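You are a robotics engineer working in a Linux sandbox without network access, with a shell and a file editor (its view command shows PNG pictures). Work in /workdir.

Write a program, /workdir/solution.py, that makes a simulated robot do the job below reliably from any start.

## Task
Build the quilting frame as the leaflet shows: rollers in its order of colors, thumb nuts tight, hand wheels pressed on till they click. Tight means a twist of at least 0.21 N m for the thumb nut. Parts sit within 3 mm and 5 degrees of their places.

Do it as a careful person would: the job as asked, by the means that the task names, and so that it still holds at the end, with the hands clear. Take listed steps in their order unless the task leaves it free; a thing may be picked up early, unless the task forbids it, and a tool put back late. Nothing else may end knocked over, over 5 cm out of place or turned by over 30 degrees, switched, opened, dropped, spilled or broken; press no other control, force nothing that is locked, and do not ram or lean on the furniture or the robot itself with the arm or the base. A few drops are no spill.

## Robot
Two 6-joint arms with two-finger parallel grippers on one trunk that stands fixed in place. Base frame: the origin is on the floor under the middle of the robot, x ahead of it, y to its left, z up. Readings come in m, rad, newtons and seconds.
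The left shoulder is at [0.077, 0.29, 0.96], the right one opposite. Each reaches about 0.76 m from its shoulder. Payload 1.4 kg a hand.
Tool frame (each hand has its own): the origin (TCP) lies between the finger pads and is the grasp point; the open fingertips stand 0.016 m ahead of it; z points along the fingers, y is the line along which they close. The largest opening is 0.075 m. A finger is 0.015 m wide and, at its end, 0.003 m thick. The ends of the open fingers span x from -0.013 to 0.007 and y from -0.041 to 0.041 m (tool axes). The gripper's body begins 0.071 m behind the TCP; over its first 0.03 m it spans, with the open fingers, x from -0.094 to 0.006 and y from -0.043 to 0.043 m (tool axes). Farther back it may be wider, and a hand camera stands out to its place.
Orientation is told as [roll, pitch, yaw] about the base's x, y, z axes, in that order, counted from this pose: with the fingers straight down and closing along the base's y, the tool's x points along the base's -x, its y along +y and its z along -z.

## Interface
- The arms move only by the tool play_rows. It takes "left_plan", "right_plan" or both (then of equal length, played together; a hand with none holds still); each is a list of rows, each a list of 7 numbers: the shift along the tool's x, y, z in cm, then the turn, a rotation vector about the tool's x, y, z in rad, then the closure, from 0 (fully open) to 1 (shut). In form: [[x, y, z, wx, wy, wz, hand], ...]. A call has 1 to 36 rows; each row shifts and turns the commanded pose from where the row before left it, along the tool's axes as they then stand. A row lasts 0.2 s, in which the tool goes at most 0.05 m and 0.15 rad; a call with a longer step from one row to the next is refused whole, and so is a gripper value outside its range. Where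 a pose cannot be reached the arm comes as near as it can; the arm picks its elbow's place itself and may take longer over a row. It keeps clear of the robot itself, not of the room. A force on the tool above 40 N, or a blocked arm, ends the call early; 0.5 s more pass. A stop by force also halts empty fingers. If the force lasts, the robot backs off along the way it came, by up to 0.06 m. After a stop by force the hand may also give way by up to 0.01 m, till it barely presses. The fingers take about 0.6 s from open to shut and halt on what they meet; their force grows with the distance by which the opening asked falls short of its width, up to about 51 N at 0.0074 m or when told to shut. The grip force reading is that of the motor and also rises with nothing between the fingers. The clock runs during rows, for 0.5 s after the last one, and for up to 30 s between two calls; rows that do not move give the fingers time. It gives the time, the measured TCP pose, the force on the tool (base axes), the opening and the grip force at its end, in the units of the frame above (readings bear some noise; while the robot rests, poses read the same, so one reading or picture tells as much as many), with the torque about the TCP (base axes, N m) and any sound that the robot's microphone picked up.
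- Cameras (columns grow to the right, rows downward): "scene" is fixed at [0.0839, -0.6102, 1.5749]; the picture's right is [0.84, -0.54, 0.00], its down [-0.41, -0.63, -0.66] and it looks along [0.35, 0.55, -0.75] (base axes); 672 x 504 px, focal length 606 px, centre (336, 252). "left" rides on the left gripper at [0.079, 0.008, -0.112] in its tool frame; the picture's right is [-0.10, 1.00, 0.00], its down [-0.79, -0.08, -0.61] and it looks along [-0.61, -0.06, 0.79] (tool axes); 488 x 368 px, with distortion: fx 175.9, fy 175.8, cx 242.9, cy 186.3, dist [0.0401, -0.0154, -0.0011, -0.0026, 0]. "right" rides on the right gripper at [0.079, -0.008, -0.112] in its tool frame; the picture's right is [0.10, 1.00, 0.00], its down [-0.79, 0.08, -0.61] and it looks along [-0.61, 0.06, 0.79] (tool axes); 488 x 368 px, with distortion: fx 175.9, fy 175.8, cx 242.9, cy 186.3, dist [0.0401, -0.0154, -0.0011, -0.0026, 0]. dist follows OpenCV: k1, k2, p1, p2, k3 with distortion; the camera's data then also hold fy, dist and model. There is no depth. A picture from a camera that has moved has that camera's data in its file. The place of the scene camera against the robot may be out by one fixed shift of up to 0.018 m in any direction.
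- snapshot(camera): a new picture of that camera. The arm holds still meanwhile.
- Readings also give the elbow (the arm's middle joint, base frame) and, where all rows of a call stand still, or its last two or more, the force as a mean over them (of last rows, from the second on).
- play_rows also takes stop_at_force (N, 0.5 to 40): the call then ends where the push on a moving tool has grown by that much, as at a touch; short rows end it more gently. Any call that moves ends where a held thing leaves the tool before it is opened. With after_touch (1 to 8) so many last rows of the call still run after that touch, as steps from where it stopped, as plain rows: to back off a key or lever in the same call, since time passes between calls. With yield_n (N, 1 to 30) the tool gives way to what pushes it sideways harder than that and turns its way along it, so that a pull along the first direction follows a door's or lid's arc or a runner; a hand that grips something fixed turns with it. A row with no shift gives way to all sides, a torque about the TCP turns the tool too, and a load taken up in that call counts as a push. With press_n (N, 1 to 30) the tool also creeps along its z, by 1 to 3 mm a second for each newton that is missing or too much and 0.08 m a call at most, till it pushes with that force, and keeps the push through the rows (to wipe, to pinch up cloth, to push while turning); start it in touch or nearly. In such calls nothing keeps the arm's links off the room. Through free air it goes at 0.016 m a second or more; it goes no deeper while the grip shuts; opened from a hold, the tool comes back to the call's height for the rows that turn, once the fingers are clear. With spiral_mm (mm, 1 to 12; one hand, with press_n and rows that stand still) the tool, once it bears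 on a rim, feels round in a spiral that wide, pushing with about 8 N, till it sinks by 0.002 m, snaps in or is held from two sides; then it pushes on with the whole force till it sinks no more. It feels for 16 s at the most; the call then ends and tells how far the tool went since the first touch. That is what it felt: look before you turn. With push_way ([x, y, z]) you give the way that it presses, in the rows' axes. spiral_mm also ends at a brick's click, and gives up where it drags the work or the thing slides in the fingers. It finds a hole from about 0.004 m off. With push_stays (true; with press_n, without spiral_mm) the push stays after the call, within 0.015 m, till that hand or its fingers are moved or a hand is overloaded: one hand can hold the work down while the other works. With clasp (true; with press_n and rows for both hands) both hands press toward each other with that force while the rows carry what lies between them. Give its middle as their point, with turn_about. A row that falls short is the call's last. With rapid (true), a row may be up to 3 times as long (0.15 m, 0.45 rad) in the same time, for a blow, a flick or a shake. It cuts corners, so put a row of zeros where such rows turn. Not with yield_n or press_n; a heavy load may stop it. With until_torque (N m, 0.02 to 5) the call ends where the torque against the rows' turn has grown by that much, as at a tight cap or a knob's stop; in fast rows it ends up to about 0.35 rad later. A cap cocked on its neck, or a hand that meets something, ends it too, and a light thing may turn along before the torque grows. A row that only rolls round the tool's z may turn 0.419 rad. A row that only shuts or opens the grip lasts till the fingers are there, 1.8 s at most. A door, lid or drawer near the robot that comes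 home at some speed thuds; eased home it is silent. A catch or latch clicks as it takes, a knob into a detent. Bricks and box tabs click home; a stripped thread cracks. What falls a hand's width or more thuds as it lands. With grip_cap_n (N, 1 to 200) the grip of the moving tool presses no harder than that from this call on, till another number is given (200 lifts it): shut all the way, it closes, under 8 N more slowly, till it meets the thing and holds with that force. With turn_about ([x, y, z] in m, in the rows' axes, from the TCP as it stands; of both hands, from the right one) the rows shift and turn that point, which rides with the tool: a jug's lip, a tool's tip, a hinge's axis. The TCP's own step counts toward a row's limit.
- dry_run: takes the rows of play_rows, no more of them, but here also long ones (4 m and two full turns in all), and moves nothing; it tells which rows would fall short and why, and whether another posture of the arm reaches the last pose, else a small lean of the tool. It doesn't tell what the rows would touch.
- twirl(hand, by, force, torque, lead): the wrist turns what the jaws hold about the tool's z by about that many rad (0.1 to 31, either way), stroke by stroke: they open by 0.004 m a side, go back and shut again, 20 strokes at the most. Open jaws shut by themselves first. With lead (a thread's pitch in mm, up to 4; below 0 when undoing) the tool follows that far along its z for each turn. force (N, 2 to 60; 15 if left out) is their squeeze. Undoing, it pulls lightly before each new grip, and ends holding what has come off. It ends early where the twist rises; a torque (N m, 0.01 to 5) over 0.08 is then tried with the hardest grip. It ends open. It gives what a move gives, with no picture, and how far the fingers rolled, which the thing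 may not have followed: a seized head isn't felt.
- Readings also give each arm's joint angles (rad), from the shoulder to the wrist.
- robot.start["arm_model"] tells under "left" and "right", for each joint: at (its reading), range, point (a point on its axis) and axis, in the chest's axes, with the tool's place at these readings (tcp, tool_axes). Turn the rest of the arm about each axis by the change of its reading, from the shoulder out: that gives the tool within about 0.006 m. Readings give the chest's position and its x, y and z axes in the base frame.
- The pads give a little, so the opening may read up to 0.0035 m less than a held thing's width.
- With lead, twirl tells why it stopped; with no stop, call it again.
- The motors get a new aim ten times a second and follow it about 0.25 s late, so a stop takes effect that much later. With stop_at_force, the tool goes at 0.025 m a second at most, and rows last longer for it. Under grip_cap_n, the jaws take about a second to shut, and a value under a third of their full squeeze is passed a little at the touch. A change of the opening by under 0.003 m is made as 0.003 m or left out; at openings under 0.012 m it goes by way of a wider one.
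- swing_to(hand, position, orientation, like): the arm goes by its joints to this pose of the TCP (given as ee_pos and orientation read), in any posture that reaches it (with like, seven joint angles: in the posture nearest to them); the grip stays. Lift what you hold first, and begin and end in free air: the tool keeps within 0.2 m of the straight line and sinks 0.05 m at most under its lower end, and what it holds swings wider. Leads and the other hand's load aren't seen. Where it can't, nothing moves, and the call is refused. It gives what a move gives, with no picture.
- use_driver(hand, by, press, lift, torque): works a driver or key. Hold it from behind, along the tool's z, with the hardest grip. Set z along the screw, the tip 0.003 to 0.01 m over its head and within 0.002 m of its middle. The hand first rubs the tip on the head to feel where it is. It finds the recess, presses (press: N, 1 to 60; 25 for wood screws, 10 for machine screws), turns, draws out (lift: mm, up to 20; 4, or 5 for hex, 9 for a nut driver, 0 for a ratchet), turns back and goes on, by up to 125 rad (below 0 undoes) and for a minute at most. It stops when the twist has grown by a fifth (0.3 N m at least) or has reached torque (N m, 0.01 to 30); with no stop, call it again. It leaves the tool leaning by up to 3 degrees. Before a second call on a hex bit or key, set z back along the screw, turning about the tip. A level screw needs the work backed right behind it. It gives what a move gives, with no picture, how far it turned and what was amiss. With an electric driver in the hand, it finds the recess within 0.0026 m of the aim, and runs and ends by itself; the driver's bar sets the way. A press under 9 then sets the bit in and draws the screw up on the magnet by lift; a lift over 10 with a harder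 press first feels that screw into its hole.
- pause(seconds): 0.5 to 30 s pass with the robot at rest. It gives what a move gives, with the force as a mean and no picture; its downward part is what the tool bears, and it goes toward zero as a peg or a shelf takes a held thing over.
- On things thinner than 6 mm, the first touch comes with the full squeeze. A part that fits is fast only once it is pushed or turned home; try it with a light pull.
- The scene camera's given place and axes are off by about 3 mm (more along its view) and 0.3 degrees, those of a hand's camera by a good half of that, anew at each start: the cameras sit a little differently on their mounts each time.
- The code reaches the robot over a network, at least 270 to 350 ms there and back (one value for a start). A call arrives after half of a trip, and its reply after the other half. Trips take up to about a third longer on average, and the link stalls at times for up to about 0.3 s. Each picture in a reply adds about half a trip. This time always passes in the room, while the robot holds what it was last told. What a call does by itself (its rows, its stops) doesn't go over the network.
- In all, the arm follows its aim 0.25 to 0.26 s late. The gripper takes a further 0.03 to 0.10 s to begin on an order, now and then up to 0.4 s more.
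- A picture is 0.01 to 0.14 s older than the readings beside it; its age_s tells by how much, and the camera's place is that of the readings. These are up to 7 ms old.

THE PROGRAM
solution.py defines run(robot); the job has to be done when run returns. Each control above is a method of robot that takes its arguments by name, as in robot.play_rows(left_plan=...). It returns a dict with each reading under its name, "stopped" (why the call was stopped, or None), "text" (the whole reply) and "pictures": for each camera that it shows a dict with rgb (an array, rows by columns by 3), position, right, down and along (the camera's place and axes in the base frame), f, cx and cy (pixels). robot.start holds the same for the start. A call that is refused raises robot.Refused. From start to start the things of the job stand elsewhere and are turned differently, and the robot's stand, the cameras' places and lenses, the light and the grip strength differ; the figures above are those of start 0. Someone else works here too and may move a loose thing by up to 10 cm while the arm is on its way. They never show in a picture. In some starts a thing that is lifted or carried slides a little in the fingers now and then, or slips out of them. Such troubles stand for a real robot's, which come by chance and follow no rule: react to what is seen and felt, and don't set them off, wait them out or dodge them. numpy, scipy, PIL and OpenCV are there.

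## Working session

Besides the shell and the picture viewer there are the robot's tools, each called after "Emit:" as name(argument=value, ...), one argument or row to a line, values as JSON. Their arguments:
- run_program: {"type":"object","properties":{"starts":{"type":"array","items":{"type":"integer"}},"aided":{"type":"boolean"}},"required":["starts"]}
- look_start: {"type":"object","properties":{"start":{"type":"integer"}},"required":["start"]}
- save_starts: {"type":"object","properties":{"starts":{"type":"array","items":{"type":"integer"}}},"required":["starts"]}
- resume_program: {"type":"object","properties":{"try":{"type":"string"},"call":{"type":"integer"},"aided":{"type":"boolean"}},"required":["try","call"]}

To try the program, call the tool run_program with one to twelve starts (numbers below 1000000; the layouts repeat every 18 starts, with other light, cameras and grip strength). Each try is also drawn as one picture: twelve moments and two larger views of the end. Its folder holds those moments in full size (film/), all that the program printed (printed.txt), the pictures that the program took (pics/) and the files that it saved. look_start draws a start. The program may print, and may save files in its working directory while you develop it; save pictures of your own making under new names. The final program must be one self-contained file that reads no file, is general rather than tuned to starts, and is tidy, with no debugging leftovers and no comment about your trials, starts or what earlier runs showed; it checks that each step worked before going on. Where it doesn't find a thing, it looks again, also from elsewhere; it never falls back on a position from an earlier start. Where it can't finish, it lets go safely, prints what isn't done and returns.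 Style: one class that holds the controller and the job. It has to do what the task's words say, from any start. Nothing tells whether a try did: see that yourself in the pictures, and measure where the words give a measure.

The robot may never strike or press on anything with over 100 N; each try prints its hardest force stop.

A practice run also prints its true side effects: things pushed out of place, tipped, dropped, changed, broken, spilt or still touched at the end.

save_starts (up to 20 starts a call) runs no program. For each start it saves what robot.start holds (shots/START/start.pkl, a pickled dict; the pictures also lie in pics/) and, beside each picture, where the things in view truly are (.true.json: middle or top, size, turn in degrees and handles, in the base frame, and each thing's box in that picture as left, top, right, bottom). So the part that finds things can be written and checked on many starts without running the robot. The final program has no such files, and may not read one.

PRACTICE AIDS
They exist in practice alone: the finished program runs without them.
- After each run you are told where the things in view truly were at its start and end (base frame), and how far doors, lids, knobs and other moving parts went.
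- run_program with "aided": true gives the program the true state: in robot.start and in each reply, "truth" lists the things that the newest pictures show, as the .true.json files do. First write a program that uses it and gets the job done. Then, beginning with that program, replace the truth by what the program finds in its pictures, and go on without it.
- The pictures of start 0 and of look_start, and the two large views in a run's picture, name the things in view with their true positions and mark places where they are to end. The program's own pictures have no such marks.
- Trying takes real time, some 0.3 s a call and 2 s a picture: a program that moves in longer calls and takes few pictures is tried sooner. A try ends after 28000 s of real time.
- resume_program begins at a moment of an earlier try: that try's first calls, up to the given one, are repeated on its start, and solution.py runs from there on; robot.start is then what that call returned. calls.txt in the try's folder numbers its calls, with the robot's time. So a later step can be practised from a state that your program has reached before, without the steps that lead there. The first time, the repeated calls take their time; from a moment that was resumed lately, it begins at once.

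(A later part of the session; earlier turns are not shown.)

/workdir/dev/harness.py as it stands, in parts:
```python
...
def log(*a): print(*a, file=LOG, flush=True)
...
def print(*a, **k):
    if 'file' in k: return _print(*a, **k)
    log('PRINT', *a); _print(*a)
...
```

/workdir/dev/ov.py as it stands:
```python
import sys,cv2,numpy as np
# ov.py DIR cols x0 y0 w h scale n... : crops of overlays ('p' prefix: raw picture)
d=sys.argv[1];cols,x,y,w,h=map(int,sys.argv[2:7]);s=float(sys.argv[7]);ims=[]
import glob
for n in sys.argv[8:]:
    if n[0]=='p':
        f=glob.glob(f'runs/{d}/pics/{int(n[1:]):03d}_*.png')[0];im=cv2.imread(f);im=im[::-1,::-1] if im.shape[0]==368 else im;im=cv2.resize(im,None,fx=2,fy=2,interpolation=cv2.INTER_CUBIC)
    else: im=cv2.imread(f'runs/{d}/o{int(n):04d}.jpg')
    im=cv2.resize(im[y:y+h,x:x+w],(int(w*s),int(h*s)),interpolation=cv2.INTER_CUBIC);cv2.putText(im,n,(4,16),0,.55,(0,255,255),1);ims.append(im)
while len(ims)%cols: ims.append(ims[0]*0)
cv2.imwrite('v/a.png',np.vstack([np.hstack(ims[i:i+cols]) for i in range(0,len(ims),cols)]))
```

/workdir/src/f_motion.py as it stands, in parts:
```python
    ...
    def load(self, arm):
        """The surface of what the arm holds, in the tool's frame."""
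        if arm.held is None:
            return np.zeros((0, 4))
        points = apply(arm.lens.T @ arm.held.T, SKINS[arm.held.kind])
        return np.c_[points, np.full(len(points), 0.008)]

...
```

```bash
cd /workdir && cat > dev/lg.sh <<'E'
#!/bin/bash
# lg.sh RUN [from] [count]: compact log
sed -E 's/ jump \[[^]]*\].*(held moved)/ \1/; s/ t=[0-9]+ w=[0-9]+//; s/ +/ /g' /workdir/runs/$1/log.txt | grep -v 'jump' | awk -v a=${2:-0} '{n=$1; gsub(/[^0-9]/,"",n); if ($1=="!!") n=$2; if (n=="" || n+0>=a) print}' | cut -c1-${4:-210} | head -${3:-100}
E
chmod +x dev/lg.sh; dev/lg.sh 022_start2 0 130
```

```text
[338] steer l err [-1.1 -0.1 -1.8 0.1 0.1 0.2] F [0.4, 0.4, 1.0] z 106.7
[340] steer l err [-1.1 -1.3 -0.9 0.1 0.3 -0.2] F [-4.7, 3.0, 1.0] z 100.0
[341] steer l err [ 0.1 -0.9 1.2 0. 0.2 -0.1] F [-2.0, 0.3, 2.0] z 94.6
[345] steer r err [-0.1 -0.8 -0.1 -0. 0.4 -0. ] F [1.0, -0.1, 1.1] z 108.3
[347] steer r err [ 0.5 -0.5 0. -0. 0.1 -0.2] F [1.4, -0.8, 1.7] z 100.9
[348] steer r err [ 0.4 -0.8 0.9 -0. 0. -0.2] F [-0.3, 0.0, 2.2] z 94.3
[349] jaws [('l', 0, 0.019, 59.7), ('r', 0, 0.0192, 59.4)]
[353] jaws [('l', 0.034, 0.0339, 0.0), ('r', 0.034, 0.0341, 0.1)]
[356] truth base belief-true [-1.1 1.8 -0.1] yaw -1.9 [0.557, -0.013, 0.792] -92.0 0 [0.74, 0.845]
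[356] CHECKPOINT home
[356] PUT wheel [ 0.058 -0.113 0.067]
[356] TAKE wheel [0.546 0.341 0.74 ] left merit 0.95 [ 5.5 0. 20.356] tilt 30
[361] steer l err [-0. -0.3 -0.1 -0.3 0.1 0.3] F [-6.5, 1.4, 2.7] z 38.5
[363] steer l err [-0.4 0.1 -0.1 -0.2 0.1 0.2] F [-4.4, 0.7, 1.6] z 29.3
[364] steer l err [ 0.2 -0. -0.7 -0.3 -0.1 0.2] F [-3.6, 1.2, 2.1] z 19.7
[365] jaws [('l', 0, 0.0309, 59.2)]
[367] look 367 left held moved [ 0.084 -1.236 -0.006 -0.556 -0.02 0.026]
[367] truth wheel belief-true [ 0.5 1.2 -0.3] yaw -91.4 [0.548, 0.339, 0.816] -5.0 1 [0.806, 0.825]
[367] SETDOWN [ 0.405 -0.009 0.74 ]
[369] look 369 left held moved [ 0.032 -0.115 0.067 -0.096 -0.005 0.004]
[370] steer l err [ 2. -1.2 0.2 0.6 -0. -0.2] F [-0.8, 2.3, 2.2] z 32.8
[371] steer l err [ 1.9 -2.7 2. -0.4 -0.1 -0.1] F [1.0, -3.4, 0.8] z 26.6
[372] steer l err [ 1.8 -2.5 0.3 -0.4 -0.1 -0.1] F [-3.0, 5.5, 3.6] z 19.9
[372] truth wheel belief-true [-3.4 1.5 -0.7] yaw -131.4 [0.41, -0.013, 0.749] -45.0 1 [0.74, 0.759]
[373] jaws [('l', 0.0406, 0.041, 0.0)]
[375] TAKE wheel [ 0.409 -0.012 0.74 ] right merit 0.86 [-2.847 0. 20.267] tilt 15
[380] steer r err [ 0.7 -0.7 0.8 0.1 -0.1 0.1] F [-0.4, 0.7, 2.8] z 39.9
[382] steer r err [-1. -2.1 -1.3 -0.1 -0.2 -0. ] F [-3.8, -3.1, 0.9] z 28.4
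[383] steer r err [ 1.3 -0.4 0.9 0.1 -0.3 -0. ] F [-2.4, -1.7, 2.0] z 21.2
[384] jaws [('r', 0, 0.0307, 59.2)]
[386] look 386 right held moved [ 0.172 -0.137 0.184 0.343 -0.006 -0.023]
[386] truth wheel belief-true [-0.8 3.6 0. ] yaw 38.8 [0.41, -0.015, 0.815] -45.0 0 [0.806, 0.824]
[388] look 388 left held moved [0. 0. 0. 0. 0. 0.]
[389] steer l err [ 0. -0.6 0.1 0.2 -0. 0. ] F [0.2, -0.2, 1.9] z 80.1
[390] look 390 left held moved [0. 0. 0. 0. 0. 0.]
[391] steer l err [ 0.5 -1.3 0.1 0. -0.2 0.1] F [-6.0, 0.1, 5.2] z 80.1
[393] look 393 right held moved [ 0.016 -0.063 0.248 0.848 0.031 0.007]
[394] steer r err [ 0.9 -1.8 -1.7 0. 0.3 0. ] F [6.8, 0.4, -6.0] z 64.6
[395] steer r err [ 0.3 -1.4 -1.9 0. 0.3 0. ] F [6.0, -1.8, -5.7] z 64.4
[396] look 396 right held moved [0.001 0.01 0.049 0.231 0.015 0.01 ]
[397] steer r err [ 0. -1.1 -1. -0. 0.2 0. ] F [3.6, -0.4, -3.5] z 65.5
[398] steer r err [-0.6 -0.6 -0.5 0.2 0.2 0. ] F [5.8, -0.1, -4.6] z 65.9
[399] steer r err [ 0.2 -1. 0.1 0.1 -0.2 0.1] F [-5.0, -1.4, 2.7] z 66.5
[400] steer r err [-0. -2. -0.6 0.1 0.1 -0.1] F [-2.4, -1.7, 1.1] z 65.9
[401] look 401 right held moved [-0.016 -0.022 -0.092 0.108 0.011 0.012]
[401] CHECKPOINT press
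[403] look 403 right held moved [-0. 0.103 -0.06 0.299 0.024 0.019]
[403] press 5 out -1.8 [3.4, -8.6, -2.4] [-3.8, 14.8, 0.9] [-1.399 10.601 -0.58 0.051 0.41 0.612] [-1.474 -7.053 -0.025 -0.038 -0.035 -0.451]
[403] truth wheel belief-true [ 0. 14.5 16.8] yaw -1.0 [0.608, -0.139, 0.806] 177.0 90 [0.789, 0.823]
 !! 404 play_rows None {'heard': 'snap'}
[405] look 405 right held moved [0. 0. 0. 0. 0. 0.]
[405] look 405 right held moved [0. 0. 0. 0. 0. 0.]
[405] press 10 out -3.1 [-1.6, -31.4, -0.7] [5.0, 30.3, -1.9] [-2.23 7.127 -0.228 -0.004 0.254 0.669] [ -2.019 -13.122 1.153 0.069 -0.037 -0.729]
[405] truth wheel belief-true [-2.2 21.6 17.2] yaw -1.5 [0.608, -0.137, 0.806] 177.0 90 [0.789, 0.823]
 !! 406 play_rows stopped in row 5 (right hand): the force on the tool passed its limit at 42 N (the readings are from after the stop); the commanded pose is now the measured one {}
[407] look 407 right held moved [0. 0. 0. 0. 0. 0.]
[407] press 15 out -3.8 [0.1, -11.2, 1.0] [-8.0, 9.8, 3.3] [-0.339 -5.736 0.303 -0.27 0.277 -0.785] [ 4.045 -14.052 1.621 -0.097 -0.523 -0.017]
[407] truth wheel belief-true [-0.6 16.8 16.6] yaw -1.9 [0.609, -0.136, 0.807] -179.0 90 [0.79, 0.824]
 !! 408 play_rows stopped in row 10 (right hand): the force on the tool passed its limit at 42 N (the readings are from after the stop); the commanded pose is now the measured one {}
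[409] look 409 right held moved [0. 0. 0. 0. 0. 0.]
[409] press 20 out -3.8 [-6.6, -11.5, 2.7] [-1.0, 10.7, 1.0] [ 0.003 -2.118 -0.339 -0.046 0.192 -0.722] [ 1.959 -9.431 0.817 -0.085 -0.185 1.177]
[409] truth wheel belief-true [-0.4 16.7 17. ] yaw -2.6 [0.608, -0.136, 0.806] 176.0 90 [0.789, 0.823]
 !! 410 play_rows stopped in row 10 (right hand): the force on the tool passed its limit at 44 N (the readings are from after the stop); the commanded pose is now the measured one {}
[411] look 411 right held moved [0. 0. 0. 0. 0. 0.]
[411] press 25 out -3.8 [-3.1, -12.4, 2.1] [-8.2, 10.9, 3.8] [-0.251 -2.067 -0.405 -0.079 0.396 -1.188] [ 1.996 -9.042 1.581 -0.196 -0.378 1.713]
[411] truth wheel belief-true [-0.6 16.6 17. ] yaw -3.1 [0.608, -0.136, 0.806] 176.0 90 [0.789, 0.823]
 !! 412 play_rows stopped in row 10 (right hand): the force on the tool passed its limit at 41 N (the readings are from after the stop); the commanded pose is now the measured one {}
[413] look 413 right held moved [0. 0. 0. 0. 0. 0.]
[413] look 413 right held moved [0. 0. 0. 0. 0. 0.]
[413] press 30 out -3.7 [-5.3, -11.3, 1.1] [-2.5, 10.9, 1.3] [-0.012 -2.067 -0.482 -0.079 0.217 -1.694] [ 2.199 -8.809 1.881 -0.356 -0.614 2.107]
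[413] truth wheel belief-true [-0.4 16.4 16.9] yaw -3.6 [0.608, -0.136, 0.806] 175.0 90 [0.789, 0.823]
 !! 414 play_rows stopped in row 10 (right hand): the force on the tool passed its limit at 42 N (the readings are from after the stop); the commanded pose is now the measured one {}
[415] look 415 right held moved [0. 0. 0. 0. 0. 0.]
[415] press 35 out -3.7 [-3.2, -11.7, 0.2] [-6.9, 12.3, 1.9] [-0.312 -2.108 -0.403 -0.217 0.401 -2.445] [ 1.747 -8.252 0.746 -0.523 -0.62 3.084]
[415] truth wheel belief-true [-0.1 16.2 16.9] yaw -4.4 [0.608, -0.136, 0.806] 176.0 90 [0.789, 0.823]
[417] truth wheel belief-true [ 0.3 12.6 15.9] yaw -4.4 [0.608, -0.129, 0.806] 176.0 90 [0.79, 0.823]
[418] jaws [('r', 0.0406, 0.0408, 0.1)]
[420] SEATED wheel out -2.4 match 0.54 shown 40
[420] truth wheel belief-true [-0.4 5.7 17.4] yaw -1.9 [0.608, -0.129, 0.806] 177.0 90 [0.789, 0.823]
[420] CHECKPOINT w0
[420] PUT wheel [ 0. -0.113 0.067]
[420] TAKE wheel [0.737 0.356 0.74 ] left merit 0.85 [-8.426 0. 18.647] tilt 50
[425] steer l err [ 0.1 -5.9 -0.5 -0.2 0.2 -0.7] F [-4.2, -0.1, 1.4] z 36.9
[427] steer l err [-0.7 -5.6 -2.6 -0.1 -0. -0.7] F [2.5, 0.5, 1.5] z 25.5
[428] steer l err [ 0.8 -5.3 0.7 -0.1 -0. -0.6] F [-9.5, -0.2, 2.8] z 19.3
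[429] jaws [('l', 0, 0.0302, 59.0)]
[431] look 431 left held moved [-0.03 -0.787 -0.197 -0.095 0.008 0.046]
[431] truth wheel belief-true [0.8 1.1 0.2] yaw 8.4 [0.738, 0.348, 0.813] -24.0 0 [0.804, 0.822]
[431] SETDOWN [ 0.4 -0.249 0.74 ]
[434] look 434 left held moved [-0.014 0.132 -0.294 0.684 -0.05 -0.041]
[435] steer l err [-5.3 -2.5 0.5 -0.1 0.1 -0.4] F [-0.3, -0.8, 2.2] z 32.2
[436] steer l err [-2. -1.6 2.4 0. 0. -0.2] F [-2.4, 3.6, 2.0] z 26.1
[437] steer l err [-1.8 -1.1 0.8 -0.2 -0.1 -0.2] F [-0.4, 1.9, 2.8] z 19.5
[437] truth wheel belief-true [-3.2 1.1 -0.2] yaw -61.4 [0.401, -0.251, 0.749] -94.0 1 [0.74, 0.759]
[438] jaws [('l', 0.0406, 0.0402, 0.1)]
[440] TAKE wheel [ 0.399 -0.251 0.74 ] right merit 0.86 [-2.847 0. 20.267] tilt 15
[445] steer r err [-0.5 2. -1.3 0.3 0.1 0.2] F [-0.1, -0.1, 2.6] z 37.7
[447] steer r err [-0.6 1.1 -0.3 0.4 -0.1 -0.1] F [0.1, 1.1, 2.8] z 29.4
[448] steer r err [-0.1 1.1 -0.4 0.3 -0.1 -0.1] F [-0.6, -0.2, 1.9] z 19.9
[449] jaws [('r', 0, 0.0302, 59.7)]
[451] look 451 right held moved [ 0.159 0.033 0.22 0.282 -0.001 -0.014]
[451] truth wheel belief-true [-1. 0.8 -0.1] yaw 8.7 [0.399, -0.25, 0.816] -95.0 0 [0.807, 0.825]
[453] look 453 left held moved [0. 0. 0. 0. 0. 0.]
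[454] steer l err [-0.7 -0.8 -0.3 -0. 0.2 -0.4] F [3.1, 0.1, -2.7] z 80.6
[455] look 455 left held moved [0. 0. 0. 0. 0. 0.]
[456] steer l err [-1. -1.6 -0.2 -0. 0.3 -0.3] F [2.8, 0.5, -2.9] z 80.7
[458] look 458 right held moved [-0.12 1.082 0.529 -0.532 -0.023 -0.01 ]
Traceback (most recent call last):
 File "solution.py", line 1756, in run
 try: script(b)
 ~~~~~~^^^
 File "solution.py", line 1763, in script
 b.put(f);b.checkpoint('w%d'%k)
 ~~~~~^^^
 File "solution.py", line 1711, in put
 s.say('PUT', f.kind, f.seat[:3,3]); super().put(f); s.say('SEATED', f.kind, 'out %.1f match %.2f shown %.0f' % (s.seated[0]*1e3, *s.seated[1:])); s.compare(f.thing)
 ~~~~~~~~~~~^^^
 File "solution.py", line 1560, in put
 self.press_wheel(arm, fitting, plan.goal)
 ~~~~~~~~~~~~~~~~^^^^^^^^^^^^^^^^^^^^^^^^^
 File "solution.py", line 1651, in press_wheel
 self.insert(arm, fitting, twin)
 ~~~~~~~~~~~^^^^^^^^^^^^^^^^^^^^
 File "solution.py", line 1538, in insert
 raise Trouble("the frame is no longer in its place")
<run_path>.Trouble: the frame is no longer in its place

PRINT point('w%d'%k)
 ~~~~~^^^
 File "solution.py", line 1711, in put
```

View /workdir/runs/022_start2/film.png

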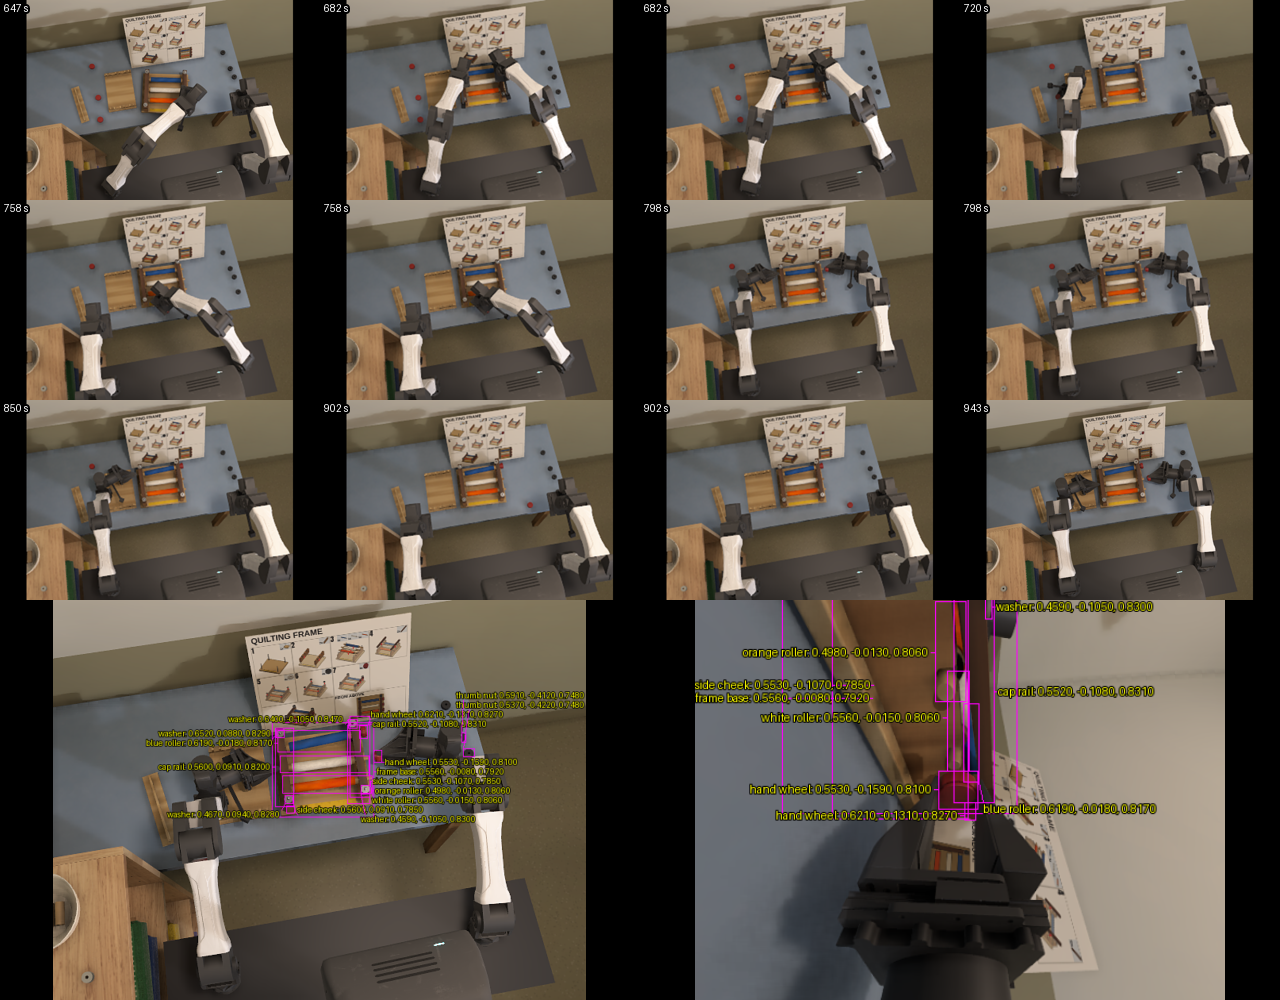

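```bash
cd /workdir && cat > dev/c3.py <<'E'
import pickle,sys,numpy as np
np.set_printoptions(precision=3,suppress=True,linewidth=190)
D=[];
for n,name,kw,r in pickle.load(open(f'runs/{sys.argv[1]}/rec.pkl','rb')):
    if 'plant' in r and not r['stopped']:
        for h,(qc,q,tau) in r['plant'].items():
            if h+'_plan' in kw:
                D.append(np.r_[n,qc-q,tau])
                if n in(350,351,352,402,404,416): print(n,h,((qc-q)*1e3).round(),tau.round(2),r[h+'_ft_force'])
D=np.array(D)
for j in range(6):
    x,y=D[:,1+j],D[:,7+j];print(j,np.polyfit(x,y,1),np.corrcoef(x,y)[0,1],np.abs(x).max(),np.std(y))
E
python3 dev/c3.py 022_start2; python3 dev/ov.py 022_start2 3 0 0 976 736 .45 401 405 420 423 443 453 455 458 433 2>&1 | tail -1; ls runs/022_start2/o04[2-5]*; cat runs/022_start2/calls.txt | sed -n '415,426p' | cut -c1-200
```

```text
350 left [  4.   7.  -3. -10.  20.   9.] [-0.57  0.71  2.52  1.99 -0.09 -0.15] [-9.6, 3.2, 0.3]
350 right [  2.   6.  -5. -36.   9.  14.] [ 0.12  1.05  2.99  2.48 -0.1  -0.04] [-10.8, -3.7, 0.2]
351 left [  5.   5.   1. -14.  26.   0.] [-1.17  0.21  1.85  1.71 -0.32 -0.16] [-8.2, 1.4, 1.3]
351 right [  4.   3.   3. -47.   6.   8.] [-0.2   0.75  2.82  2.65 -0.12 -0.02] [-10.9, -4.4, 1.1]
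352 left [ 1.  0.  3. -5.  1. -1.] [-0.46 -0.8  -0.37 -0.1  -0.05  0.02] [-1.3, -0.4, 1.3]
352 right [ 1. -0.  5. -7.  2.  2.] [-0.02  1.78  2.17  1.39  0.01  0.06] [-5.2, -2.1, -2.3]
402 left [-22.  -2.   3.   2. -16.  -2.] [ 7.4   0.13  0.5  -0.1  -0.53  0.02] [-3.8, 14.8, 0.9]
402 right [15. -3.  1.  7. 15.  8.] [-5.26  0.74 -0.01  0.18 -0.74  0.06] [3.4, -8.6, -2.4]
404 left [-46.   2.   3.  -9. -32.   5.] [17.64  0.58 -0.02  0.17  1.04 -0.11] [5.0, 30.3, -1.9]
404 right [53.  0. -5.  0. 10.  1.] [-16.6    0.61   0.5    0.04   0.03   0.05] [-1.6, -31.4, -0.7]
416 left [-1. -2.  2.  2. -0. -2.] [ 5.11 -0.49  0.4  -0.33 -0.74  0.08] [-6.0, 11.3, 2.5]
416 right [ 1. -2. -1.  6.  1.  3.] [-6.02 -0.24  0.68 -0.18  0.95  0.03] [-6.8, -13.3, 2.4]
0 [-235.405    0.409] -0.7812728269880075 0.05268865647610313 2.8995514331075847
1 [-15.291  -0.056] -0.23736242382511533 0.1278895221825942 0.9516298727712768
2 [1.932 0.229] 0.023462100924532284 0.07532711071333531 0.9877466966145936
3 [-7.62   0.183] -0.251069745073324 0.20894378824334825 0.7516170822037517
4 [-0.833 -0.025] -0.019036910804820912 0.03193931950423079 0.4140918572459665
5 [-2.881  0.033] -0.24391290553088096 0.023636929632183667 0.10433630229149382
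TypeError: 'NoneType' object is not subscriptable
runs/022_start2/o0420.jpg
runs/022_start2/o0423.jpg
runs/022_start2/o0426.jpg
runs/022_start2/o0431.jpg
runs/022_start2/o0434.jpg
runs/022_start2/o0440.jpg
runs/022_start2/o0443.jpg
runs/022_start2/o0446.jpg
runs/022_start2/o0451.jpg
runs/022_start2/o0453.jpg
runs/022_start2/o0455.jpg
runs/022_start2/o0458.jpg
415 830.1 s snapshot
416 831.8 s play_rows
417 833.2 s play_rows
418 834.9 s play_rows
419 836.6 s play_rows
420 837.0 s snapshot
421 850.2 s play_rows
422 856.1 s play_rows
423 856.5 s snapshot
424 858.0 s play_rows
425 860.4 s play_rows
426 860.7 s snapshot
```

```bash
cd /workdir && python3 dev/ov.py 022_start2 2 0 0 976 736 .7 401 405 420 458 && grep -E '^\[(393|396|401|403|405|407|420|453|455|458) .*look' runs/022_start2/log.txt | cut -c1-260
```

```text
[393 t=793 w=169] look 393 right jump [ 0.905  0.641  1.208  0.065 -0.129  0.075] ba4/83 bl6/17 ch6/99 ra6/54 wh6/18 wh8/31 wa9/4 held moved [ 0.016 -0.063  0.248  0.848  0.031  0.007]
[396 t=798 w=192] look 396 right jump [-0.278  0.194 -1.383 -0.031 -0.007 -0.047] ba4/79 bl5/9 ch6/102 ra6/51 wh5/17 wh7/31 held moved [0.001 0.01  0.049 0.231 0.015 0.01 ]
[401 t=806 w=228] look 401 right jump [ 0.376  0.098  0.969  0.009  0.038 -0.008] ba4/78 bl3/5 ch6/103 ra5/51 wh6/18 wh7/31 held moved [-0.016 -0.022 -0.092  0.108  0.011  0.012]
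[403 t=809 w=246] look 403 right jump [ 0.118 -0.053 -0.196  0.007  0.082  0.016] ba4/77 ch6/113 ra5/52 wh6/19 wh4/31 held moved [-0.     0.103 -0.06   0.299  0.024  0.019]
[405 t=812 w=263] look 405 right jump [0. 0. 0. 0. 0. 0.] ba1/76 bl0/12 ch1/114 ra6/53 wh2/19 wh3/28 held moved [0. 0. 0. 0. 0. 0.]
[405 t=812 w=263] look 405 right jump [ 0.205 -0.956 -0.175 -0.01  -0.035 -0.076] ba4/75 ch6/115 ra6/51 wh2/19 wh4/28 held moved [0. 0. 0. 0. 0. 0.]
[407 t=815 w=277] look 407 right jump [-0.065  0.256  0.479  0.021  0.039  0.01 ] ba2/77 ch6/113 ra6/52 wh6/20 wh4/31 held moved [0. 0. 0. 0. 0. 0.]
[420 t=837 w=368] look 420 right jump [-0.217 -0.111 -0.536 -0.031 -0.034  0.051] ba4/75 ch2/106 ra5/58 wh6/16 wh5/40
[453 t=928 w=444] look 453 left jump [ 1.225 -0.825  0.855 -0.137 -0.118 -0.14 ] ba1/97 or4/13 ch2/127 ra3/35 ra2/38 cr8/111 wh2/12 wa7/4 wa3/3 held moved [0. 0. 0. 0. 0. 0.]
[455 t=932 w=448] look 455 left jump [0. 0. 0. 0. 0. 0.] ba1/105 or7/12 ch1/126 ra4/35 ra3/36 cr1/98 wh4/11 wa8/9 wa1/3 held moved [0. 0. 0. 0. 0. 0.]
[458 t=942 w=480] look 458 right jump [-1.342  0.193  0.806  0.013 -0.098  0.051] ba1/75 or6/19 ch6/118 ra3/62 wh4/13 wh0/8 wh5/20 wa0/3 held moved [-0.12   1.082  0.529 -0.532 -0.023 -0.01 ]
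```

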